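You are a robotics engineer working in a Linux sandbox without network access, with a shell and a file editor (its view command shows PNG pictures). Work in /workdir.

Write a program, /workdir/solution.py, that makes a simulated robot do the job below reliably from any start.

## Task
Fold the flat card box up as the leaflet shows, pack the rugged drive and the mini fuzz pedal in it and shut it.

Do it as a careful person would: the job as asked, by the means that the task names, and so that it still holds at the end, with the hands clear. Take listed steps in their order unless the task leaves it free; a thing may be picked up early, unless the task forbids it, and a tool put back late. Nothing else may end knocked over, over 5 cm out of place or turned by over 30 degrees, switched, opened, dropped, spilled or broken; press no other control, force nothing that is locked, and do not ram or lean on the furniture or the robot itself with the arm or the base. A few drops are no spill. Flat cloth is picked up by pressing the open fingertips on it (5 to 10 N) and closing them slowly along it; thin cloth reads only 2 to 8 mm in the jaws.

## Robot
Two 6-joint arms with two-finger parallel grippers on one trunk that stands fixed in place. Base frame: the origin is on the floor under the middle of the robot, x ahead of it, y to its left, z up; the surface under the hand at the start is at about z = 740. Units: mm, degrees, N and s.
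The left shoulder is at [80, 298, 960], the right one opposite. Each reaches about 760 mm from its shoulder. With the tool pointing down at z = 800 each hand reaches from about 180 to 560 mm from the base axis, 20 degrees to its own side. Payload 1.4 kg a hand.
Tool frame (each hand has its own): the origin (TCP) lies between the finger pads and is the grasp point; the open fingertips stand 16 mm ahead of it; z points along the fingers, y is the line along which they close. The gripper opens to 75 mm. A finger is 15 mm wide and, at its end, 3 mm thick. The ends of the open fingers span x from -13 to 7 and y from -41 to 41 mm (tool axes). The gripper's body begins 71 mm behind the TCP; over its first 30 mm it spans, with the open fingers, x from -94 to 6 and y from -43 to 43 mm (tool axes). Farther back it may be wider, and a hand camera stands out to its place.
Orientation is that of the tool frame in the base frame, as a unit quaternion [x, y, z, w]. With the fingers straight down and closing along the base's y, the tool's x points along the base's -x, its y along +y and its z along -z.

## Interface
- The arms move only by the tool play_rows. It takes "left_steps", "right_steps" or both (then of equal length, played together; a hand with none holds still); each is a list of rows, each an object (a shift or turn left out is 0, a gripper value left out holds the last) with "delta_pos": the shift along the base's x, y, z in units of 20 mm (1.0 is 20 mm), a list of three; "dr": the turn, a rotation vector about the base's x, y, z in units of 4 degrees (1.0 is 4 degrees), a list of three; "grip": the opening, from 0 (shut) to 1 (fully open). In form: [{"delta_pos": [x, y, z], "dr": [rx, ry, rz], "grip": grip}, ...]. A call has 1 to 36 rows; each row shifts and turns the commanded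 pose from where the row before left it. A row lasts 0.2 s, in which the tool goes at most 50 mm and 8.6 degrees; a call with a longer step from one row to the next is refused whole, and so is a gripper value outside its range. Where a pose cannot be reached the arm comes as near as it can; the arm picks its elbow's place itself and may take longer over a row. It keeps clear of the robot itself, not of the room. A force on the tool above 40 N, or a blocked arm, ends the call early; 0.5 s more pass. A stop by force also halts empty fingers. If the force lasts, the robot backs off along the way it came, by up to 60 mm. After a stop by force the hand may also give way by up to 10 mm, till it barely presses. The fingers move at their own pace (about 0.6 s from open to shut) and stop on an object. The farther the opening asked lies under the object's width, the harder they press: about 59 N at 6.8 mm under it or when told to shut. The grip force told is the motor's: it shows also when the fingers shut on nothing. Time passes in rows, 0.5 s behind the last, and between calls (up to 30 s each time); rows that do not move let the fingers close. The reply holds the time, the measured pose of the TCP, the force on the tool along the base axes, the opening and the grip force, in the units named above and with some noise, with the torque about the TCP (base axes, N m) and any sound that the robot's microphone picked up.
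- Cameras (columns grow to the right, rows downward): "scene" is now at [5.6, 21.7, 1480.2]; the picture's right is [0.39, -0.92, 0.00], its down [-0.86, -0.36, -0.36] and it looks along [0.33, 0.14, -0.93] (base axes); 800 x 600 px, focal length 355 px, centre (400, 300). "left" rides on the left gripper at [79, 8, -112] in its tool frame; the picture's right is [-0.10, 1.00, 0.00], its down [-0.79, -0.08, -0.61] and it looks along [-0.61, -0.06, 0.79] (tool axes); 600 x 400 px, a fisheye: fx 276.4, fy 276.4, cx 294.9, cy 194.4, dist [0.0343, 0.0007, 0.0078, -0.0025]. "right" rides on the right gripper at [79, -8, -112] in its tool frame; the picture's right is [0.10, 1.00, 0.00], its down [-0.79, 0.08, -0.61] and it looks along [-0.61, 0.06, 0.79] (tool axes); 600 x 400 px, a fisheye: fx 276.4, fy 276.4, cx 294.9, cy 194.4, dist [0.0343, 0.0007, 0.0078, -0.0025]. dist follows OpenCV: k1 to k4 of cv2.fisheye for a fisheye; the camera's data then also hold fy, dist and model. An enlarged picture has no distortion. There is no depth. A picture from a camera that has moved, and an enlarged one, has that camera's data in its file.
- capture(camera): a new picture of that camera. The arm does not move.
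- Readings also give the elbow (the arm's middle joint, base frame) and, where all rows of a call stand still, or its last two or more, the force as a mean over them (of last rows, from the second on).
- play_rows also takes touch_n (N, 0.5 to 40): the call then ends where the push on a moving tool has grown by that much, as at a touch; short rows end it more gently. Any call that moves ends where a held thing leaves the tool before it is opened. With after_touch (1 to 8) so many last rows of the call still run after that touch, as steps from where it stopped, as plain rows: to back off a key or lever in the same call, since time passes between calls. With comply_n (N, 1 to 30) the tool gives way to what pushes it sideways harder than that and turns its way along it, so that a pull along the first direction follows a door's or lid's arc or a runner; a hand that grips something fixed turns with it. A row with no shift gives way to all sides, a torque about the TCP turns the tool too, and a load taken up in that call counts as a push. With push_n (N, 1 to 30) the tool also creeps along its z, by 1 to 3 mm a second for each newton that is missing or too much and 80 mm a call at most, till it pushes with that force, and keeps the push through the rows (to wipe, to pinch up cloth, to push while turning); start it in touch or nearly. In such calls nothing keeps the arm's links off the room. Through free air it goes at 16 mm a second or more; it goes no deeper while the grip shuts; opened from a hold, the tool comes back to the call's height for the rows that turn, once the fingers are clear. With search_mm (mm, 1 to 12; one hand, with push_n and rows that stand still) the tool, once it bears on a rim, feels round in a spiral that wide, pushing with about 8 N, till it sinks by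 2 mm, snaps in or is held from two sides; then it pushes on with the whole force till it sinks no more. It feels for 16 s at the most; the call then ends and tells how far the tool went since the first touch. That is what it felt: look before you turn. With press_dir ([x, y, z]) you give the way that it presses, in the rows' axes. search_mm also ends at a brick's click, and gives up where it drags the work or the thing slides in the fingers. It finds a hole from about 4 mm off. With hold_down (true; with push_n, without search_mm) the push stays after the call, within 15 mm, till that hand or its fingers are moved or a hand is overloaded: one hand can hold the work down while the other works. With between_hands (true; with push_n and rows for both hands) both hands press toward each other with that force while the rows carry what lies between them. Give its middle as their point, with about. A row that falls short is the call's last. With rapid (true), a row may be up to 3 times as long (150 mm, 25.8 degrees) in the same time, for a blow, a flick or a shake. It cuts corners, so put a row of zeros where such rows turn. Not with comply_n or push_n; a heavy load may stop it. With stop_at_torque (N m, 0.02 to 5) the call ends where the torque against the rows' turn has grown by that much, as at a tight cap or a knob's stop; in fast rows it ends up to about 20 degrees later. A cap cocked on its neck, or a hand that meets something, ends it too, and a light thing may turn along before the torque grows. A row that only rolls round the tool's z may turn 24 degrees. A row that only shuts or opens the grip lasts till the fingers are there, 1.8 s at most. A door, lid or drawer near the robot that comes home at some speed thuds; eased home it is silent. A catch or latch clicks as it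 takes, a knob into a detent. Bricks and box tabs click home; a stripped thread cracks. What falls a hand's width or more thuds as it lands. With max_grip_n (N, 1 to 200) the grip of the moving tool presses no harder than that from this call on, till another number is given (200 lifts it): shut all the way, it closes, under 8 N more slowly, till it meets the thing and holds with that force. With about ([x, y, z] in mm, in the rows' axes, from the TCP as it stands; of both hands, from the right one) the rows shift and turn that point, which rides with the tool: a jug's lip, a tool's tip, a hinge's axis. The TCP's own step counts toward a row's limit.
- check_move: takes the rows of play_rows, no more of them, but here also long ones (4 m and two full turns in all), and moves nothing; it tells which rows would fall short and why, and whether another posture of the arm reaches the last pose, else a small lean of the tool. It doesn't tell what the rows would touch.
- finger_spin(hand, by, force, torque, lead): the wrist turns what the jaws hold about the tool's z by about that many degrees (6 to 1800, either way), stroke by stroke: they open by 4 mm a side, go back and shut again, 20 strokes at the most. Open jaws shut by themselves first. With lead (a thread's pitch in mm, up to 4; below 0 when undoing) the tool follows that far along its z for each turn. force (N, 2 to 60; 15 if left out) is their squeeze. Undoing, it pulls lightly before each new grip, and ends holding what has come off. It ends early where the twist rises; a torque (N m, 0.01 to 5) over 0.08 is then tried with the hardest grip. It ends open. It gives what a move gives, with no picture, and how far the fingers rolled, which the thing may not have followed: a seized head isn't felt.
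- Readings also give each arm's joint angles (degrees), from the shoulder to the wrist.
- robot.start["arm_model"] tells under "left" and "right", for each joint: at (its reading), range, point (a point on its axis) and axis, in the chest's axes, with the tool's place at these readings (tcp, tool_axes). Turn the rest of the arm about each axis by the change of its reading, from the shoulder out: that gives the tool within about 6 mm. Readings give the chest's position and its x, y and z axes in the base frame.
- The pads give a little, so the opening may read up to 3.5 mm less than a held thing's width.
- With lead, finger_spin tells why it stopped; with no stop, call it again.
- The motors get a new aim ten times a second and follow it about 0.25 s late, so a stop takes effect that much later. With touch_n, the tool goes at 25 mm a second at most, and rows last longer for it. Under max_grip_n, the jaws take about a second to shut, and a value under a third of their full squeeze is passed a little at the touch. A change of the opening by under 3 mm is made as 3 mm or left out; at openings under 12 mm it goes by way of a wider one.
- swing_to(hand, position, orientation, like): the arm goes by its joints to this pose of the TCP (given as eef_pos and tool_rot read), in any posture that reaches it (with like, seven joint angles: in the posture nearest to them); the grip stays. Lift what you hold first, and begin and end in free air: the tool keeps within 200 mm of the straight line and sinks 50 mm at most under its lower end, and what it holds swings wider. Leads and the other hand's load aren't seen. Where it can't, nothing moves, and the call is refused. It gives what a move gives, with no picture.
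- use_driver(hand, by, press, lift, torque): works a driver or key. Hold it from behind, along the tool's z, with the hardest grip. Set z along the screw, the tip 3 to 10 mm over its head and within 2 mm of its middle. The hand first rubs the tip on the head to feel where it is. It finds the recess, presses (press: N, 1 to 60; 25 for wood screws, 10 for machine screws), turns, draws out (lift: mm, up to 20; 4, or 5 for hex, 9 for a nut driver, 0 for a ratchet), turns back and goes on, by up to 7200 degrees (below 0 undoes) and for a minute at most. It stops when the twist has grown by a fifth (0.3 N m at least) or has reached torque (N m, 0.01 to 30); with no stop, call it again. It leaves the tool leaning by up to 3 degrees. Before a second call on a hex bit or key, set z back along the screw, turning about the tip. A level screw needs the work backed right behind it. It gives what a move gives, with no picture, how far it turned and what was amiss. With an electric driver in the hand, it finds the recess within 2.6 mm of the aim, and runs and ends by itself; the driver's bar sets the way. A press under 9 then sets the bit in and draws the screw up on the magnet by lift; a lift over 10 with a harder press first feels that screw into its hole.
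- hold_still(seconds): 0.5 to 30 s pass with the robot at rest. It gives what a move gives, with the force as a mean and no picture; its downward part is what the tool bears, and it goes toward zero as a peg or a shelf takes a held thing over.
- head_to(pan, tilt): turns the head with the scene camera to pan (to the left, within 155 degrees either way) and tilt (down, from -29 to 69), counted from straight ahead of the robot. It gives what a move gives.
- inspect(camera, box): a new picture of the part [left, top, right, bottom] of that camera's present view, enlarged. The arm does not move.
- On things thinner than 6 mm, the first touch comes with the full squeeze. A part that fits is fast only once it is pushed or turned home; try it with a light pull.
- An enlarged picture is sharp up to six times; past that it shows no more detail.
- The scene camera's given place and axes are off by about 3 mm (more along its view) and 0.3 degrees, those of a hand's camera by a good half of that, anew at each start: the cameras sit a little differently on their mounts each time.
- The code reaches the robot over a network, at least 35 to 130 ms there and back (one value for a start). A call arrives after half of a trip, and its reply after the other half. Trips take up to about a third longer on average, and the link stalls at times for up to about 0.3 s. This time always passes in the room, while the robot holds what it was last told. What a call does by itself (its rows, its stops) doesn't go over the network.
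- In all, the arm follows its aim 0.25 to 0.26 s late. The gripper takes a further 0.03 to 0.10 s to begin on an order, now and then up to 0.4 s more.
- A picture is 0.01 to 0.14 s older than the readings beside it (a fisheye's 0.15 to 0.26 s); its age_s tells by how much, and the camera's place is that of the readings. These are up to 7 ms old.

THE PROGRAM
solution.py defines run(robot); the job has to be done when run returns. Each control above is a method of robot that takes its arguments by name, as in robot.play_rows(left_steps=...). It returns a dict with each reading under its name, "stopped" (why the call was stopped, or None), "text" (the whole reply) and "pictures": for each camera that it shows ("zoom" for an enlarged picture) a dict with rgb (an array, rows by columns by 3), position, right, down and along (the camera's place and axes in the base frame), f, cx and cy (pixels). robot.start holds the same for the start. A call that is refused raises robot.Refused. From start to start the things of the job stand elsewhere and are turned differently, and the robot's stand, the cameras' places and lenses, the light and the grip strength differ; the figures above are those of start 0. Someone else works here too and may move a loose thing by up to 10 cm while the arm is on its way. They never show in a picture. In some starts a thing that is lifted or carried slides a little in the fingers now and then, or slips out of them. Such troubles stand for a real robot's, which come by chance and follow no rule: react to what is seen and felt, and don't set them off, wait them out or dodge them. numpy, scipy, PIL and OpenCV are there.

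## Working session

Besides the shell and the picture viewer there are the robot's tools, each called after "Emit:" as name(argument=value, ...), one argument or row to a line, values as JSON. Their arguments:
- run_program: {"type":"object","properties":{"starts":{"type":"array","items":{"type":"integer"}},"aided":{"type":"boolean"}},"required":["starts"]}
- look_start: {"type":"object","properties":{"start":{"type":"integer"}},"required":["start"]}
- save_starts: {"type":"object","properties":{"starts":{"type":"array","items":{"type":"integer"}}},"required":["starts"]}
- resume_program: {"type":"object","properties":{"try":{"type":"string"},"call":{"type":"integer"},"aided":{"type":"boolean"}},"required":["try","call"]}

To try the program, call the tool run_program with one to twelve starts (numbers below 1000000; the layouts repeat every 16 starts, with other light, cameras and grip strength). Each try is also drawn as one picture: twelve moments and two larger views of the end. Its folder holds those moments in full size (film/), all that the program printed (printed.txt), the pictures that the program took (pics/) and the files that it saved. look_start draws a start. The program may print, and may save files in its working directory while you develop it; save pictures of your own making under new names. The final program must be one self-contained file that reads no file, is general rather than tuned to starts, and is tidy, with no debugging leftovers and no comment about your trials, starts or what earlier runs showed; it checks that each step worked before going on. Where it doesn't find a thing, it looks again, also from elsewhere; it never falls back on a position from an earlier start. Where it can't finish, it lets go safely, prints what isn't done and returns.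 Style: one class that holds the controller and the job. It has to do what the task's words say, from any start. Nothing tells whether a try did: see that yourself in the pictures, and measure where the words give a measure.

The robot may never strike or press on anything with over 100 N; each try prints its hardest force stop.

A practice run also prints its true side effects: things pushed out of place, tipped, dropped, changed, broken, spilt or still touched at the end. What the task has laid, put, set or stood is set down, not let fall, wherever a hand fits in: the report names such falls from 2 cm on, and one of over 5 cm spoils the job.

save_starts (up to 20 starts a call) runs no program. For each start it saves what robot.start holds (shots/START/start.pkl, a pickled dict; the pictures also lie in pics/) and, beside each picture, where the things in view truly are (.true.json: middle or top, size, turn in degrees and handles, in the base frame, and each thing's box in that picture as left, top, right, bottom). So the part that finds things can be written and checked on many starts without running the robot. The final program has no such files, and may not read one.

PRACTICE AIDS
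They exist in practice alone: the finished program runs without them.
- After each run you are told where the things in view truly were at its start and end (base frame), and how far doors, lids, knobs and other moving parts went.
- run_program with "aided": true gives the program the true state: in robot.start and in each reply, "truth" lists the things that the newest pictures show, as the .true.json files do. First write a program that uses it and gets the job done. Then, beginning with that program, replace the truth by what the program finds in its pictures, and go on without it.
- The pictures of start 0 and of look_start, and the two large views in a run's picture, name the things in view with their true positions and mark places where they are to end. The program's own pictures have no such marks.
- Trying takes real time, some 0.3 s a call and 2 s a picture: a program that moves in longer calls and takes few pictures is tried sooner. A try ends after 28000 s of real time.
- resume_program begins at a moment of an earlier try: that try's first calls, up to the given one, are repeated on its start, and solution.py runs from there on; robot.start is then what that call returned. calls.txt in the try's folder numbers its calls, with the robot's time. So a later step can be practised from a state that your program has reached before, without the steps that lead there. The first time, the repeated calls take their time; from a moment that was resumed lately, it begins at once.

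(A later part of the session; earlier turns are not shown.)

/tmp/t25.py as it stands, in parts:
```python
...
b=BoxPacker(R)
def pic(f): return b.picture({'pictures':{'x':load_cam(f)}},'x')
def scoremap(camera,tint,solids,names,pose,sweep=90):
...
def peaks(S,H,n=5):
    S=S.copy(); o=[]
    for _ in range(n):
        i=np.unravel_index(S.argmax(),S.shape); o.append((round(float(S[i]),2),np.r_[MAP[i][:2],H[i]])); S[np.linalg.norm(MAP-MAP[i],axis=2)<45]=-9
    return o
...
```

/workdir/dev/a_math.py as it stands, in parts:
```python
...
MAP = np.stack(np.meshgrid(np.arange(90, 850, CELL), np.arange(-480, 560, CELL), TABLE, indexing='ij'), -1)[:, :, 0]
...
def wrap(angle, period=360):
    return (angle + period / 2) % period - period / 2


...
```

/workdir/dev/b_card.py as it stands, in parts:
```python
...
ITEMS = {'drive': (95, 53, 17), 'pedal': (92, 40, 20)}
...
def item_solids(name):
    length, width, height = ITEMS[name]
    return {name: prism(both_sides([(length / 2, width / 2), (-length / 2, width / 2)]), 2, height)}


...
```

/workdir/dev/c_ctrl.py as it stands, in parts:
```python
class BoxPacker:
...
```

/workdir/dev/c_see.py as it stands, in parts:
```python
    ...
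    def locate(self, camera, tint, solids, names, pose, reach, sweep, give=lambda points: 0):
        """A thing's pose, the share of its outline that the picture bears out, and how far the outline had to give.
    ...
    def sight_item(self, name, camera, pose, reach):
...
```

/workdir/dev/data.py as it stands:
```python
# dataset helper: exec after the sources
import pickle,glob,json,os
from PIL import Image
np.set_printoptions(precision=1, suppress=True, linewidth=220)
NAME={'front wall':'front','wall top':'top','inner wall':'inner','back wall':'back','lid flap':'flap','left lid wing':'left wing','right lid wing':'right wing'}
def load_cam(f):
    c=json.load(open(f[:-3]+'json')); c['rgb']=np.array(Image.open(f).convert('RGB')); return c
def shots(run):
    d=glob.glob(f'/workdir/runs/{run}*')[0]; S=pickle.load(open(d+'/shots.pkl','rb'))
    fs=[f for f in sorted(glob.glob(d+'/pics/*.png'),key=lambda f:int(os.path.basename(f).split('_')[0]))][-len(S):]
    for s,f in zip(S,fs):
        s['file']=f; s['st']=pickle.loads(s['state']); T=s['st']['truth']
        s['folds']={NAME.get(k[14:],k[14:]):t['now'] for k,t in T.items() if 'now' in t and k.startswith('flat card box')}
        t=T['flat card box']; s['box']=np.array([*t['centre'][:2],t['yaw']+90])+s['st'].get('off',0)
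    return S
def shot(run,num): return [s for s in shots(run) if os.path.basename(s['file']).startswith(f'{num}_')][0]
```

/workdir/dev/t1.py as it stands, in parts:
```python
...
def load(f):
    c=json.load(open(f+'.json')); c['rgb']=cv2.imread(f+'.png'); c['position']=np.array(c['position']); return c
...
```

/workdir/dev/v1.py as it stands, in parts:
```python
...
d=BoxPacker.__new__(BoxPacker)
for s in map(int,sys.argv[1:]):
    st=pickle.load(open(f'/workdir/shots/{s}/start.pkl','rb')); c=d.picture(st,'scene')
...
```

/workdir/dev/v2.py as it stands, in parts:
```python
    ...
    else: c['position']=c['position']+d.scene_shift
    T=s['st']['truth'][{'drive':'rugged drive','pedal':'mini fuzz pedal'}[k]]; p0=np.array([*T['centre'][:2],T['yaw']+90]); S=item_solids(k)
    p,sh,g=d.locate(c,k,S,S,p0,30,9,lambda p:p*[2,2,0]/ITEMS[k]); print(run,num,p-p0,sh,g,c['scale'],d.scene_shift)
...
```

```bash
cd /workdir && nproc && cat > /tmp/t26.py <<'EOF'
import sys; sys.argv=sys.argv; __name__='x'
exec(open('/tmp/t25.py').read())
from multiprocessing import Pool
cv2.setNumThreads(1)
res=[]
BoxPacker.note=lambda s,*a: res.append(a)
def tints(c):
    rgb=c['rgb'].astype(np.float32); red,green,blue=np.moveaxis(rgb,-1,0)/(c['light']+15); R=rgb[...,0]
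    return {'old':red-green+R/200,'e40':red-green+np.exp((R-255)/40),'p4':red-green+(R/255)**4,'p6':red-green+(R/255)**6,'p3':red-green+1.2*(R/255)**3,'p8':red-green+.8*(R/255)**8}
jobs=[]
for d in sorted(glob.glob('/workdir/runs/1[01]*')):
    run=os.path.basename(d)
    try: S={s['n']:s for s in shots(run)}
    except Exception as e: continue
    if 'MARK survey' not in open(d+'/log.txt').read(): continue
    for l in open(d+'/log.txt'):
        m=re.match(r'(\d+) item drive \[(.*)\] (\d+)',l)
        if m and int(m[1]) in S:
            s=S[int(m[1])]; t=s['st']['truth'].get('rugged drive'); p=np.array(m[2].split(),float)
            if t and np.linalg.norm(p[:2]-t['centre'][:2])<25: jobs.append((s['file'],p,s['st']['scene_shift'],np.r_[t['centre'][:2],t['yaw']+90],s['cam']))
for f in ('004_zoom','011_right','016_right','026_left'): jobs.append((f'/workdir/runs/119_start24/pics/{f}.png',np.array([455,7,21.]),np.zeros(3),np.array([450,7,21.]),f[4:]))
def work(j):
    f,p,sh,t,cam=j; c=pic(f); o=[]
    if cam=='zoom': c['position']=c['position']+sh
    for k,v in tints(c).items():
        c['drive']=v; b.sight_item('drive',c,p,30 if cam=='zoom' else 130); r=res[-1]; e=r[2]-t; e[2]=wrap(e[2],180); o.append([*e,r[3],r[4]])
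    return o
print(len(jobs))
import __main__; __main__.work=work; work.__module__='__main__'
with Pool(4) as P: O=np.array(P.map(work,jobs))
names=list(tints(pic(jobs[0][0])))
Z=np.array([j[4]=='zoom' for j in jobs])
for i,k in enumerate(names):
    for lab,m in(('zoom',Z),('hand',~Z)):
        o=O[m,i]; print(k,lab,'share',np.percentile(o[:,3],[0,2,5,20,50]),'err',np.percentile(np.hypot(o[:,0],o[:,1]),[50,95,100]),'growth',np.percentile(o[:,4],[0,5,50,95,100]))
for j,o in zip(jobs,O):
    if o[:,3].min()<60: print(j[0][14:],o[:,3])
EOF
timeout 570 python3 /tmp/t26.py
```

```text
2
327
```

```bash
cd /workdir && python3 - <<'EOF'
s=open('/tmp/t26.py').read()
s=s.replace("b.sight_item('drive',c,p,30 if cam=='zoom' else 130); r=res[-1]; e=r[2]-t; e[2]=wrap(e[2],180); o.append([*e,r[3],r[4]])","so=item_solids('drive'); r=b.locate(c,'drive',so,so,p,20,3,lambda points: points*[2,2,0]/ITEMS['drive']); e=r[0]-t; e[2]=wrap(e[2],180); o.append([*e,100*r[1],r[2]])")
s=s.replace("print(len(jobs))","jobs=jobs[:-4][::2]+jobs[-4:]; print(len(jobs),flush=True)").replace("with Pool(4) as P: O=np.array(P.map(work,jobs))","O=np.array(list(map(work,jobs)))")
open('/tmp/t26.py','w').write(s)
EOF
pkill -f t26.py; time OMP_NUM_THREADS=1 timeout 570 python3 /tmp/t26.py
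```

```text
166
old zoom share [ 52.6  76.5  78.2  84.6 100. ] err [ 3.8  8.4 11. ] growth [-0.8 -0.8 -0.5  0.2  0.5]
old hand share [47.4 48.9 50.6 74.1 82.1] err [ 6.3 23.3 30.4] growth [-1.3 -1.2  0.   1.7  3.2]
e40 zoom share [76.9 77.8 79.5 92.3 98.7] err [ 4.   8.3 10.8] growth [-1.  -0.9 -0.6 -0.   0.2]
e40 hand share [57.7 65.9 71.8 76.9 84.6] err [ 6.7 21.9 30. ] growth [-1.9 -1.6 -0.4  1.4  3. ]
p4 zoom share [ 76.9  78.2  79.5  92.3 100. ] err [ 3.9  8.2 10.7] growth [-0.9 -0.8 -0.6 -0.   0.3]
p4 hand share [59.  66.4 72.4 77.4 84. ] err [ 6.5 22.  30. ] growth [-1.7 -1.5 -0.2  1.4  3. ]
p6 zoom share [73.1 76.9 78.2 87.2 97.4] err [ 4.   8.8 10.7] growth [-2.4 -0.9 -0.7 -0.   0.2]
p6 hand share [65.4 68.4 71.7 77.9 84. ] err [ 6.7 23.2 29.9] growth [-1.8 -1.6 -0.3  1.4  3. ]
p3 zoom share [69.2 78.2 79.5 91.  98.7] err [ 3.9  7.8 10.8] growth [-0.9 -0.9 -0.6 -0.   0.3]
p3 hand share [60.3 64.7 69.7 76.9 81.4] err [ 6.5 22.1 29.9] growth [-1.7 -1.5 -0.3  1.4  2.9]
p8 zoom share [74.4 76.9 79.5 91.  98.1] err [ 4.   8.5 11. ] growth [-1.  -0.9 -0.6  0.   0.3]
p8 hand share [60.3 66.2 71.1 77.7 84. ] err [ 6.7 21.8 29.9] growth [-1.9 -1.6 -0.4  1.6  3.1]
112_start4/pics/588_left.png [61.5 57.7 59.  65.4 60.3 60.3]
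119_start24/pics/004_zoom.png [52.6 93.6 88.5 93.6 85.9 92.3]
119_start24/pics/011_right.png [51.3 84.6 85.9 82.1 82.1 85.9]
119_start24/pics/016_right.png [50.  92.3 92.3 93.6 91.  93.6]
119_start24/pics/026_left.png [47.4 82.1 71.8 82.1 67.9 82.1]
real	0m50.425s
user	0m49.088s
sys	0m1.141s
```

```bash
cd /workdir && cat > /tmp/t27.py <<'EOF'
import sys; __name__='x'
exec(open('/tmp/t25.py').read())
def tints(c):
    rgb=c['rgb'].astype(np.float32); red,green,blue=np.moveaxis(rgb,-1,0)/(c['light']+15); R=rgb[...,0]
    return {'old':('drive',red-green+R/200),'p4':('drive',red-green+(R/255)**4),'e40':('drive',red-green+np.exp((R-255)/40)),'pedal':('pedal',blue-green)}
for n in range(int(sys.argv[1]),int(sys.argv[2])):
    c=pic(f'/workdir/shots/{n}/pics/000_scene.png'); T={t['name']:t for t in json.load(open(f'/workdir/shots/{n}/pics/000_scene.true.json'))['things']}
    line=f'{n:3d} '
    for k,(name,v) in tints(c).items():
        t=T.get({'drive':'rugged drive','pedal':'mini fuzz pedal'}[name])
        if not t: line+=f'{k}: hidden        '; continue
        c[name]=v; s=item_solids(name); S,H=scoremap(c,name,s,s,np.array([440.,0,0])); S[np.linalg.norm(MAP[...,:2]-[440,0],axis=2)>350]=-9
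        P=peaks(S,H,6); ok=[np.linalg.norm(p[:2]-t['centre'][:2])<20 for _,p in P]
        r=ok.index(True) if any(ok) else 9
        line+=f"{k}: r{r} {P[r][0] if r<9 else 0:.2f}/{[p[0] for p,o in zip(P,ok) if not o][0]:.2f}  "
    print(line,flush=True)
EOF
(OMP_NUM_THREADS=1 python3 /tmp/t27.py 0 28 > /tmp/o1 &  OMP_NUM_THREADS=1 python3 /tmp/t27.py 28 56 > /tmp/o2; wait); cat /tmp/o1 /tmp/o2
```

```text
  0 old: r0 0.89/0.58  p4: r0 0.91/0.57  e40: r0 0.91/0.57  pedal: r0 0.82/0.45  
  1 old: r0 0.86/0.60  p4: r0 0.90/0.59  e40: r0 0.91/0.59  pedal: r0 0.84/0.51  
  2 old: r0 0.75/0.60  p4: r0 0.86/0.60  e40: r0 0.87/0.60  pedal: r0 0.83/0.44  
  3 old: r0 0.67/0.59  p4: r0 0.82/0.60  e40: r0 0.84/0.60  pedal: r0 0.80/0.53  
  4 old: r0 0.85/0.55  p4: r0 0.89/0.54  e40: r0 0.90/0.56  pedal: r0 0.83/0.50  
  5 old: r0 0.88/0.60  p4: r0 0.90/0.57  e40: r0 0.89/0.57  pedal: r0 0.79/0.53  
  6 old: r0 0.64/0.63  p4: r0 0.82/0.62  e40: r0 0.85/0.62  pedal: r0 0.85/0.47  
  7 old: r0 0.83/0.63  p4: r0 0.85/0.63  e40: r0 0.85/0.64  pedal: r0 0.81/0.43  
  8 old: r0 0.88/0.61  p4: r0 0.90/0.61  e40: r0 0.89/0.61  pedal: r0 0.85/0.48  
  9 old: r0 0.85/0.57  p4: r0 0.89/0.58  e40: r0 0.89/0.58  pedal: r0 0.81/0.41  
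 10 old: r0 0.83/0.56  p4: r0 0.87/0.57  e40: r0 0.88/0.57  pedal: r0 0.80/0.45  
 11 old: r0 0.80/0.61  p4: r0 0.87/0.61  e40: r0 0.87/0.61  pedal: r0 0.83/0.47  
 12 old: r0 0.86/0.57  p4: r0 0.89/0.60  e40: r0 0.89/0.59  pedal: r0 0.82/0.45  
 13 old: r0 0.82/0.64  p4: r0 0.88/0.64  e40: r0 0.89/0.61  pedal: r0 0.85/0.45  
 14 old: r2 0.54/0.61  p4: r2 0.51/0.62  e40: r1 0.52/0.60  pedal: r0 0.82/0.45  
 15 old: r9 0.00/0.61  p4: r2 0.51/0.58  e40: r1 0.52/0.55  pedal: r0 0.68/0.51  
 16 old: r0 0.66/0.65  p4: r0 0.81/0.67  e40: r0 0.84/0.67  pedal: r0 0.81/0.48  
 17 old: r0 0.64/0.63  p4: r0 0.74/0.69  e40: r0 0.80/0.69  pedal: r0 0.84/0.54  
 18 old: r0 0.82/0.60  p4: r0 0.88/0.58  e40: r0 0.89/0.57  pedal: r0 0.84/0.45  
 19 old: r0 0.77/0.58  p4: r0 0.87/0.60  e40: r0 0.88/0.59  pedal: r0 0.80/0.54  
 20 old: r0 0.81/0.60  p4: r0 0.87/0.60  e40: r0 0.88/0.59  pedal: r0 0.84/0.50  
 21 old: r0 0.81/0.59  p4: r0 0.88/0.57  e40: r0 0.89/0.57  pedal: r0 0.76/0.50  
 22 old: r0 0.84/0.60  p4: r0 0.87/0.60  e40: r0 0.86/0.60  pedal: r0 0.84/0.48  
 23 old: r0 0.73/0.54  p4: r0 0.83/0.57  e40: r0 0.84/0.59  pedal: r0 0.80/0.46  
 24 old: r9 0.00/0.65  p4: r0 0.70/0.64  e40: r0 0.76/0.64  pedal: r0 0.83/0.49  
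 25 old: r0 0.83/0.59  p4: r0 0.87/0.61  e40: r0 0.88/0.61  pedal: r0 0.82/0.42  
 26 old: r0 0.87/0.57  p4: r0 0.88/0.56  e40: r0 0.88/0.55  pedal: r0 0.80/0.41  
 27 old: r0 0.87/0.59  p4: r0 0.90/0.59  e40: r0 0.90/0.59  pedal: r0 0.83/0.42  
 28 old: r0 0.78/0.61  p4: r0 0.83/0.62  e40: r0 0.83/0.62  pedal: r0 0.82/0.40  
 29 old: r0 0.87/0.61  p4: r0 0.90/0.61  e40: r0 0.90/0.61  pedal: r0 0.83/0.45  
 30 old: r0 0.77/0.65  p4: r0 0.85/0.64  e40: r0 0.86/0.63  pedal: r0 0.82/0.40  
 31 old: r0 0.80/0.59  p4: r0 0.87/0.59  e40: r0 0.88/0.59  pedal: r0 0.82/0.49  
 32 old: r0 0.89/0.58  p4: r0 0.91/0.57  e40: r0 0.91/0.57  pedal: r0 0.84/0.51  
 33 old: r0 0.79/0.60  p4: r0 0.87/0.58  e40: r0 0.88/0.60  pedal: r0 0.83/0.52  
 34 old: r0 0.67/0.56  p4: r0 0.67/0.57  e40: r0 0.67/0.58  pedal: r0 0.84/0.44  
 35 old: r0 0.87/0.58  p4: r0 0.90/0.57  e40: r0 0.90/0.58  pedal: r0 0.82/0.53  
 36 old: r0 0.87/0.57  p4: r0 0.89/0.56  e40: r0 0.89/0.56  pedal: r0 0.84/0.48  
 37 old: r0 0.88/0.55  p4: r0 0.89/0.57  e40: r0 0.89/0.59  pedal: r0 0.80/0.49  
 38 old: r0 0.81/0.60  p4: r0 0.85/0.61  e40: r0 0.83/0.62  pedal: r0 0.83/0.49  
 39 old: r9 0.00/0.62  p4: r1 0.62/0.67  e40: r0 0.68/0.68  pedal: r0 0.81/0.52  
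 40 old: r0 0.84/0.61  p4: r0 0.86/0.62  e40: r0 0.84/0.62  pedal: r0 0.85/0.48  
 41 old: r0 0.78/0.63  p4: r0 0.81/0.60  e40: r0 0.81/0.60  pedal: r0 0.80/0.40  
 42 old: r0 0.87/0.59  p4: r0 0.89/0.58  e40: r0 0.89/0.56  pedal: r0 0.79/0.42  
 43 old: r0 0.84/0.62  p4: r0 0.87/0.62  e40: r0 0.87/0.61  pedal: r0 0.83/0.45  
 44 old: r1 0.62/0.66  p4: r0 0.70/0.65  e40: r0 0.71/0.66  pedal: r0 0.82/0.40  
 45 old: r0 0.91/0.58  p4: r0 0.92/0.59  e40: r0 0.92/0.59  pedal: r0 0.84/0.38  
 46 old: r0 0.78/0.67  p4: r0 0.87/0.64  e40: r0 0.87/0.63  pedal: r0 0.82/0.41  
 47 old: r0 0.88/0.59  p4: r0 0.90/0.58  e40: r0 0.91/0.58  pedal: r0 0.84/0.50  
 48 old: r0 0.85/0.60  p4: r0 0.90/0.60  e40: r0 0.90/0.60  pedal: r0 0.82/0.49  
 49 old: r0 0.89/0.59  p4: r0 0.91/0.59  e40: r0 0.91/0.58  pedal: r0 0.86/0.52  
 50 old: r0 0.88/0.58  p4: r0 0.90/0.57  e40: r0 0.90/0.57  pedal: r0 0.84/0.46  
 51 old: r0 0.83/0.57  p4: r0 0.87/0.56  e40: r0 0.86/0.57  pedal: r0 0.81/0.46  
 52 old: r0 0.89/0.57  p4: r0 0.90/0.56  e40: r0 0.90/0.58  pedal: r0 0.83/0.52  
 53 old: r0 0.86/0.58  p4: r0 0.89/0.56  e40: r0 0.90/0.55  pedal: r0 0.79/0.49  
 54 old: r0 0.74/0.62  p4: r0 0.85/0.59  e40: r0 0.87/0.60  pedal: r0 0.84/0.47  
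 55 old: r9 0.00/0.57  p4: r9 0.00/0.57  e40: r9 0.00/0.56  pedal: r0 0.65/0.41  
```

```bash
cd /workdir && cat > /tmp/crop.py <<'EOF'
import sys,json,cv2,numpy as np
o=[]
for n in sys.argv[1:]:
    im=cv2.imread(f'/workdir/shots/{n}/pics/000_scene.png'); T={t['name']:t for t in json.load(open(f'/workdir/shots/{n}/pics/000_scene.true.json'))['things']}
    l,t,r,b=T['rugged drive']['box']; x,y=(l+r)//2,(t+b)//2
    c=cv2.resize(im[y-55:y+55,x-90:x+50],None,fx=3,fy=3,interpolation=cv2.INTER_CUBIC); cv2.putText(c,n,(5,20),0,.7,(255,0,0),2); o.append(c)
while len(o)%3: o.append(o[0]*0)
cv2.imwrite('/workdir/pics/m.png',np.vstack([np.hstack(o[i:i+3]) for i in range(0,len(o),3)]))
EOF
python3 /tmp/crop.py 14 15 34 39 44 55
```

```text
(no output)
```

View /workdir/pics/m.png

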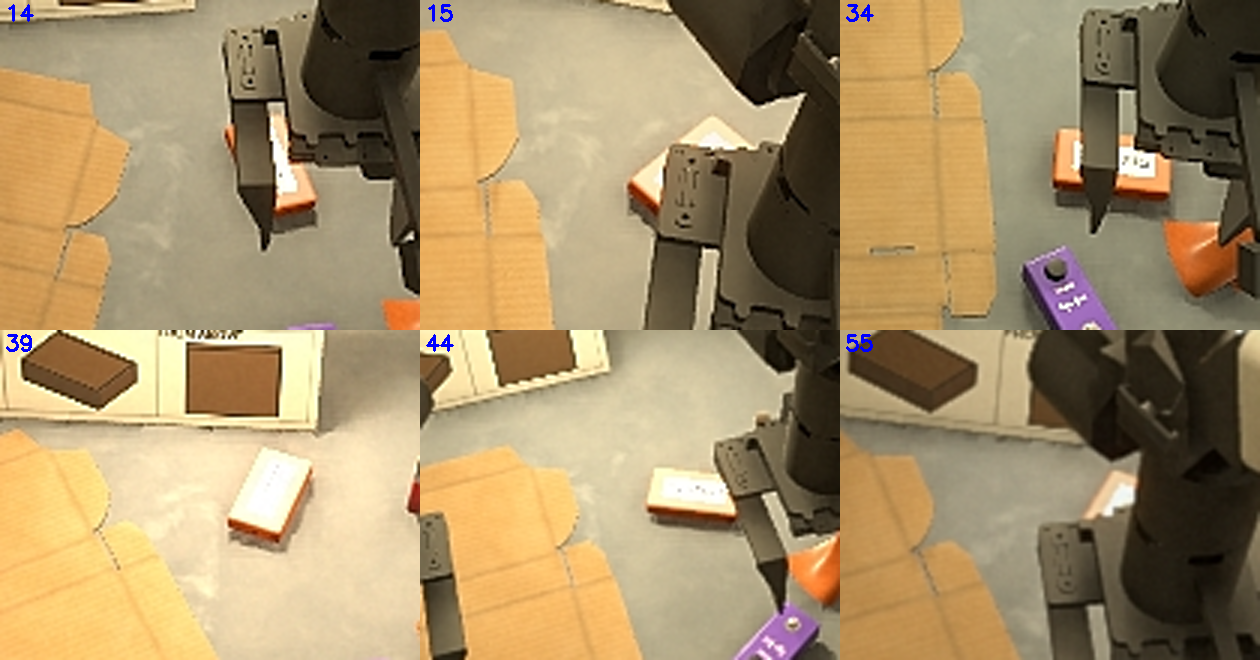

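```bash
cd /workdir && python3 - <<'EOF'
import re
new="{'e40':%s,'e30':%s,'g5':%s,'g1':%s}"
T=["red-green+np.exp((R-255)/40)","red-green+np.exp((R-255)/30)","red-green+np.exp((rgb-255)/40)@np.float32([1,.5,0])","red-green+np.exp((rgb-255)/40)@np.float32([1,1,-.5])"]
s=open('/tmp/t27.py').read()
s=re.sub(r"return \{'old.*","return "+new%tuple(f"('drive',{t})" for t in T),s).replace("range(int(sys.argv[1]),int(sys.argv[2]))","map(int,sys.argv[1:])")
open('/tmp/t28.py','w').write(s)
s=open('/tmp/t26.py').read()
s=re.sub(r"return \{'old.*","return "+new%tuple(T),s)
open('/tmp/t29.py','w').write(s)
EOF
(OMP_NUM_THREADS=1 python3 /tmp/t28.py 39 24 17 16 44 7 28 38 41 > /tmp/o1 & OMP_NUM_THREADS=1 python3 /tmp/t29.py > /tmp/o2; wait); cat /tmp/o1 /tmp/o2
```

```text
 39 e40: r0 0.68/0.68  e30: r0 0.71/0.69  g5: r0 0.72/0.68  g1: r0 0.75/0.68  
 24 e40: r0 0.76/0.64  e30: r0 0.78/0.64  g5: r0 0.79/0.63  g1: r0 0.80/0.62  
 17 e40: r0 0.80/0.69  e30: r0 0.82/0.69  g5: r0 0.81/0.70  g1: r0 0.83/0.71  
 16 e40: r0 0.84/0.67  e30: r0 0.85/0.66  g5: r0 0.86/0.66  g1: r0 0.87/0.66  
 44 e40: r0 0.71/0.66  e30: r0 0.71/0.66  g5: r0 0.73/0.65  g1: r0 0.74/0.65  
  7 e40: r0 0.85/0.64  e30: r0 0.84/0.64  g5: r0 0.86/0.64  g1: r0 0.86/0.64  
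 28 e40: r0 0.83/0.62  e30: r0 0.83/0.62  g5: r0 0.85/0.61  g1: r0 0.86/0.60  
 38 e40: r0 0.83/0.62  e30: r0 0.82/0.62  g5: r0 0.84/0.61  g1: r0 0.85/0.61  
 41 e40: r0 0.81/0.60  e30: r0 0.81/0.59  g5: r0 0.81/0.59  g1: r0 0.82/0.59  
166
e40 zoom share [76.9 77.8 79.5 92.3 98.7] err [ 4.   8.3 10.8] growth [-1.  -0.9 -0.6 -0.   0.2]
e40 hand share [57.7 65.9 71.8 76.9 84.6] err [ 6.7 21.9 30. ] growth [-1.9 -1.6 -0.4  1.4  3. ]
e30 zoom share [73.1 74.4 76.9 85.9 97.4] err [ 4.   8.4 10.8] growth [-2.5 -0.9 -0.7 -0.   0.2]
e30 hand share [59.  65.7 70.5 76.7 87.2] err [ 6.7 21.7 29.9] growth [-2.  -1.6 -0.5  1.5  3. ]
g5 zoom share [76.9 77.8 79.2 91.  98.7] err [ 4.   8.4 10.8] growth [-2.4 -0.9 -0.6  0.   0.2]
g5 hand share [57.7 65.1 71.1 75.6 86.5] err [ 6.7 20.1 29.9] growth [-2.3 -1.9 -0.5  1.4  3. ]
g1 zoom share [75.6 77.8 79.2 88.5 97.4] err [ 4.   8.4 10.8] growth [-2.5 -0.9 -0.6 -0.   0.2]
g1 hand share [57.7 65.1 71.1 75.6 86.5] err [ 6.7 22.7 30. ] growth [-2.7 -2.  -0.5  1.3  3. ]
112_start4/pics/588_left.png [57.7 59.  57.7 57.7]
```

```bash
cd /workdir && python3 - <<'EOF'
import re,glob,numpy as np,pickle
for name,tn in(('pedal','mini fuzz pedal'),('drive','rugged drive')):
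  A=[]
  for d in sorted(glob.glob('runs/1[012]*_start*')):
    try: S={s['n']:s for s in pickle.load(open(d+'/shots.pkl','rb'))}
    except: continue
    for l in open(d+'/log.txt'):
        m=re.match(r'(\d+) item %s \[(.*)\] (\d+) (\S+)'%name,l)
        if m and int(m[1]) in S:
            s=S[int(m[1])]; t=s['truth'].get(tn); p=np.array(m[2].split(),float)
            A.append((s['cam']=='zoom',bool(t) and np.linalg.norm(p[:2]-t['centre'][:2])<32,int(m[3]),float(m[4])))
  A=np.array(A,float)
  for z in (1,0):
    for ok in (1,0):
        a=A[(A[:,0]==z)&(A[:,1]==ok)]
        if len(a): print(name,'zoom' if z else 'hand','true' if ok else 'false',len(a),np.sort(a[:,2])[:12] if ok else np.sort(a[:,2])[-12:],a[:,3].min(),a[:,3].max())
EOF
```

```text
pedal zoom true 309 [0. 0. 0. 0. 0. 0. 0. 0. 0. 0. 0. 0.] -3.0 6.2
pedal zoom false 4 [25. 25. 38. 40.] -1.3 5.8
pedal hand true 54 [65. 75. 75. 75. 77. 77. 77. 77. 78. 80. 80. 81.] -0.5 0.5
drive zoom true 275 [74. 74. 75. 76. 78. 78. 78. 78. 78. 78. 78. 78.] -0.8 0.6
drive zoom false 4 [34. 34. 39. 41.] 2.0 4.2
drive hand true 51 [67. 67. 71. 73. 74. 74. 74. 74. 74. 75. 76. 76.] -1.3 0.9
drive hand false 8 [ 0.  0. 29. 35. 38. 42. 47. 53.] -5.4 5.5
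```

```bash
cd /workdir && for d in runs/{09,10,11,12}*_start*; do c=$(grep -h "click" $d/log.txt 2>/dev/null | sed -E 's/^([0-9]+) TEXT/\1/' | cut -c1-150 | awk '{n=gsub(/click/,"click"); printf "%s:%d ", $1, n}'); [ -n "$c" ] && echo -n "$(basename $d) $c| "; done; echo; grep -h click runs/119_start18/log.txt | cut -c1-400; cat dev/lk.sh; cat dev/rg.sh
```

```text
106_start2 358:2 | 106_start3 344:2 | 106_start8 369:2 | 108_start10 372:2 | 110_start0 362:2 | 110_start1 343:2 | 110_start6 354:2 | 111_start11 376:2 | 111_start12 329:2 | 111_start13 419:2 | 111_start14 381:2 | 111_start15 457:2 | 111_start9 392:2 | 112_start0 431:2 | 112_start1 387:2 | 112_start4 425:2 | 112_start5 433:2 | 112_start7 339:2 | 119_start18 394:2 | 119_start19 381:2 | 119_start22 475:2 | 119_start26 447:2 | 119_start30 377:2 | 120_start27 390:2 | 121_start27 405:2 | 
394 TEXT ['heard: click, click']
#!/bin/bash
# one line per lock_front try: x,z(width)
cd /workdir; for r in "$@"; do echo "## $r"; grep -E "mv lock_front|CHECK locking|click|TROUBLE.*lock_front|SNAP.*I=" runs/$r/log.txt | tr -d '[]' | awk '/ mv /{printf "%.0f,%.0f(%.0f) ",$5,$7,$NF; y=$6} /click/{n=gsub(/click/,""); printf "CLICK%d ",n} /TROUBLE/{printf "SLIP "} /CHECK/{printf "y=%.0f -> %s @%s err %s %s %s\n",y,$7,$1,$(NF-3),$(NF-2),$(NF-1)}'; done
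#!/bin/bash
# rg.sh run from to [pattern] : compact log lines of a call range
cd /workdir; awk -v a=$2 -v b=$3 '$1>=a && $1<=b' runs/$1/log.txt | grep -Ev "MARK| flute " | grep -E "${4:-.}" | sed -E 's/ +/ /g; s/\[ /[/g; s/ \]/]/g; s/ mv//; s/\.[0-9]?([] ])/\1/g' | { [ -z "$F" ] && sed -E 's/ F \[[^]]*\]//' || cat; } | cut -c1-${W:-110}
```

```bash
cd /workdir && grep -E "CHECK|TROUBLE|EXC|click" runs/119_start26/log.txt | tail -22 | cut -c1-230; dev/rg.sh 119_start26 372 392 crease | tail -34 | tr '\n' ';' | cut -c1-2500
```

```text
108 CHECK making room for the blank False box [509.9 242.6 -55.8] err [2.9 3.6 0.2] t0
132 CHECK making room for the blank False box [410.   85.7  -6.6] err [3.  2.7 0.4] t0
150 CHECK making room for the blank True box [407.5  77.   -2.3] err [2.5 2.  0.7] t0
234 CHECK folding the left side up True ls=86/87 lf=-14/-13 lb=-14/-13 box [407.6  82.7  -2.6] err [ 2.6  3.7 -0.6] t0
277 CHECK folding the right side up True ls=86/87 rs=-0/85 lf=-14/-13 rf=-16/-16 lb=-14/-13 rb=0/-16 box [406.8  78.2  -2.3] err [ 2.8  3.2 -0.3] t0
302 CHECK turning the right ears in True ls=85/87 rs=-0/74 lf=-14/-14 rf=78/77 lb=-14/-13 rb=0/95 box [410.4  80.7   0.1] err [3.4 3.7 0.1] t0
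327 CHECK turning the left ears in True ls=84/86 rs=-0/74 lf=83/84 rf=78/77 lb=94/94 rb=0/95 box [410.8  79.7  -0.5] err [ 2.8  3.7 -0.5] t0
345 CHECK folding the right side up True ls=84/86 rs=-0/85 lf=83/84 rf=78/76 lb=94/94 rb=0/97 box [409.9  80.5  -0.6] err [ 2.9  3.5 -0.6] t0
393 CHECK folding the front wall up True ls=77/86 rs=-0/85 lf=83/84 rf=82/76 lb=94/94 rb=0/97 F=57/60 T=38/56 box [412.2  79.8  -1.3] err [ 3.2  2.8 -0.3] t0
403 TROUBLE [('lock_front', 1243)] RuntimeError('the inner wall slipped from under the finger')
411 CHECK locking the front wall False ls=85/85 rs=83/84 lf=84/0 rf=84/0 lb=94/94 rb=95/95 F=57/89 T=39/85 I=3/95 box [413.1  79.1  -1.9] err [3.1 3.1 0.1] t0
421 TROUBLE [('lock_front', 1243)] RuntimeError('the inner wall slipped from under the finger')
429 CHECK locking the front wall False ls=86/86 rs=86/86 lf=85/0 rf=85/0 lb=94/94 rb=94/95 F=57/89 T=48/85 I=15/95 box [413.3  78.3  -1.9] err [3.3 2.3 0.1] t0
447 TEXT ['heard: click, click']
456 CHECK locking the front wall True ls=87/87 rs=86/87 lf=86/0 rf=86/0 lb=94/94 rb=94/95 F=58/89 T=56/85 I=62/95 box [412.8  77.6  -1.6] err [2.8 2.6 0.4] t0
462 TROUBLE [('bend_back', 1272), ('take_tray', 1261), ('go', 546), ('move', 1709), ('move', 435), ('play', 1679), ('play', 473), ('send', 514)] RuntimeError('stopped in row 3 (left hand): the force on the tool passed its limit at
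467 CHECK bending the back wall False ls=86/87 rs=90/87 lf=85/0 rf=85/0 lb=94/94 rb=94/95 F=57/89 T=56/85 I=59/95 box [417.7  76.5  -2.3] err [ 0.7  2.5 -0.3] t0
473 TROUBLE [('bend_back', 1272), ('take_tray', 1261), ('go', 546), ('move', 1709), ('move', 435), ('play', 1679), ('play', 473), ('send', 514)] RuntimeError('stopped in row 3 (left hand): the force on the tool passed its limit at
478 CHECK bending the back wall False ls=86/87 rs=90/87 lf=85/0 rf=85/0 lb=94/94 rb=94/95 F=57/89 T=56/85 I=57/95 box [420.5  75.1  -2.3] err [ 0.5  3.1 -0.3] t0
485 TROUBLE [('bend_back', 1272), ('take_tray', 1261), ('go', 546), ('move', 1709), ('move', 435), ('play', 1679), ('play', 473), ('send', 514)] RuntimeError('stopped in row 3 (left hand): the force on the tool passed its limit at
490 CHECK bending the back wall False ls=86/87 rs=90/87 lf=85/0 rf=85/0 lb=94/94 rb=94/95 F=57/89 T=56/85 I=58/95 box [425.   72.8  -2.2] err [ 1.   2.8 -0.2] t0
490 EXC [('experiment', 1768), ('job', 1740), ('build_lid', 1621), ('attempt', 1724), ('attempt', 1484)] RuntimeError('bending the back wall did not work')
375 crease 76 11 26 5.7;376 crease_top l [-15 44 53] err [1 -5 6] w 41.4;376 crease_top r [11 -32 0] err w 0.0;376 crease 77 12 26 5.0;377 crease_top l [-17 45 51] err [0 -4 5] w 41.4;377 crease_top r [11 -32 -0] err w 0.0;377 crease 79 14 24 3.5;378 crease_top l [-18 46 49] err [-0 -3 4] w 41.4;378 crease_top r [11 -32 0] err w 0.0;378 crease 81 15 23 1.6;379 crease_top l [-19 46 47] err [-1 -3 4] w 41.1;379 crease_top r [11 -32 0] err w 0.0;379 crease 86 17 22 -0.5;380 crease_top l [-19 46 46] err [-0 -3 5] w 41.1;380 crease_top r [11 -32 0] err w 0.0;380 crease 91 17 22 -1.1;381 crease_top l [-19 46 46] err [-0 -3 6] w 41.1;381 crease_top r [11 -32 0] err w 0.0;381 crease 92 17 22 -1.4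;382 crease_top l [-19 45 46] err [-0 -4 5] w 41.1;382 crease_top r [11 -32 0] err w 0.0;382 crease 93 17 22 -2.0;383 crease_top l [-19 45 45] err [-0 -4 6] w 41.1;383 crease_top r [11 -32 0] err w 0.0;383 crease 95 17 22 -2.2;384 crease_top l [-19 45 45] err [-0 -4 6] w 41.1;384 crease_top r [11 -32 0] err w 0.0;384 crease 95 17 22 -2.3;385 crease_top l [-19 45 45] err [-0 -4 6] w 41.1;385 crease_top r [11 -32 0] err w 0.0;385 crease 96 17 22 -2.5;386 crease_top l [-19 43 64] err [2 -6 2] w 41.4;386 crease_top r [12 -33 0] err w 0.0;387 crease_top l [-53 44 112] err [1 0 -1] w 41.4;
```

```bash
cd /workdir && for d in runs/{110,111,112,119}_start*; do echo -n "$(basename $d) "; grep -E "CHECK (folding the (left|right) side|turning|folding the front wall up True)" $d/log.txt | sed -E 's/.*CHECK (folding|turning) the (.).* (s|e|w)(ide|ars|all) .* ls=([-0-9]+)\/([-0-9]+)( rs=([-0-9]+)\/([-0-9]+))?(.* (T=[0-9]+))?.*/\2\3:\6,\9/; /CHECK/d' | tr '\n' ' '; grep -E "CHECK folding the front wall up True" $d/log.txt | grep -oE "T=[0-9]+" | tr '\n' ' '; grep -c "^[0-9]* crease " $d/log.txt | tr '\n' ' ';  grep "^[0-9]* crease " $d/log.txt | tail -1 | cut -d' ' -f4 | tr '\n' ' '; grep -c "TRY locking" $d/log.txt; done
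```

```text
110_start0 ls:0, ls:86, rs:86,89 re:86,79 le:86,79 rs:86,90 fw:86,90 T=56 5 8.6 1
110_start1 ls:89, rs:89,88 re:88,79 le:88,79 rs:88,89 fw:88,89 T=56 5 8.6 1
110_start4 0 0
110_start5 ls:86, rs:88,86 re:88,77 le:86,78 rs:86,87 fw:86,87 3 7.8 4
110_start6 ls:87, rs:87,85 re:87,77 le:85,77 rs:85,86 fw:85,86 T=50 5 8.6 1
110_start7 ls:87, rs:87,84 re:87,75 le:86,76 rs:86,85 fw:86,85 6 7.8 4
111_start11 ls:91, rs:91, rs:91, rs:91,85 re:91,77 le:89,77 rs:89,86 fw:89,86 8 13.1 1
111_start12 ls:87, rs:87, rs:87,85 re:86,76 le:85,76 rs:85,87 fw:85,87 T=52 10 16.1 1
111_start13 ls:87, rs:87,86 re:87,77 le:88,77 rs:88,86 fw:88,86 T=54 8 14.2 2
111_start14 ls:86, rs:86, rs:86,87 re:86,77 le:86,77 rs:86,87 fw:86,87 T=54 4 8.2 1
111_start15 ls:87, rs:86, rs:86, rs:86, rs:86,88 re:86,80 le:86,80 rs:86,88 fw:86,88 T=55 7 11.6 1
111_start9 ls:88, rs:88,90 re:88,73 le:88,73 rs:88,91 fw:88,91 T=55 9 15.7 4
112_start0 ls:86, rs:86,90 re:86,76 le:86,76 rs:86,91 fw:86,91 T=54 5 8.6 1
112_start1 ls:86, rs:86,86 re:86,77 le:86,77 rs:86,86 fw:86,86 T=49 8 14.2 1
112_start4 ls:92, rs:91, rs:91,89 re:90,81 le:88,81 fw:88,81 T=62 16 17 2
112_start5 ls:84, rs:86,84 re:86,76 le:84,78 rs:84,86 fw:84,86 T=50 9 13.5 2
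112_start7 ls:87, rs:87,85 re:87,73 le:86,74 rs:86,87 fw:86,87 T=53 9 13.5 1
119_start18 ls:90, rs:90, rs:90,88 re:90,79 le:89,79 rs:89,88 fw:89,88 T=49 7 11.6 1
119_start19 ls:89, rs:91,85 re:91,76 le:88,76 rs:89,86 fw:89,86 T=51 10 16.1 1
119_start22 ls:85, rs:85, rs:85, rs:85,85 re:85,78 le:84,78 rs:84,86 fw:84,86 T=44 10 17 1
119_start24 0 0
119_start26 ls:87, rs:87,85 re:87,74 le:86,74 rs:86,85 fw:86,85 T=38 16 17 3
119_start27 ls:87, rs:87, rs:87,86 re:87,78 le:87,78 rs:87,86 fw:87,86 T=0 5 8.6 6
119_start30 ls:87, rs:87,85 re:86,75 le:85,75 rs:85,86 fw:85,86 T=55 11 17 1
```

```bash
cd /workdir; for r in 119_start26 119_start18 112_start4 119_start22; do grep "mv fold_side" runs/$r/log.txt | awk '{print}' | sed -E 's/ +/ /g; s/\[ /[/g; s/ \]/]/g' | awk -v r=$r '{l[NR]=$0} END{for(i=2;i<=NR;i++){split(l[i],a," "); z=a[7]+0; if(z>70&&i>8&&prev<40) print r,l[i-1]; prev=z}}'; done
```

```text
119_start26 268 mv fold_side r [-16.1 -57.2 28.7] err [-1.1 -5.1 0.3] F [-6.9 -13. 19.5] w 30.0
119_start18 252 mv fold_side r [-12.3 -56.8 30.6] err [2.7 -4.7 2.3] F [-4.7 -12.1 17.2] w 29.8
112_start4 280 mv fold_side r [-17.2 -55.6 29.4] err [-2.2 -3.5 1.1] F [-5.9 -14.1 18.5] w 29.9
119_start22 308 mv fold_side r [-16. -55.7 28.] err [-1. -3.6 -0.4] F [-5. -10.7 17.7] w 29.7
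```

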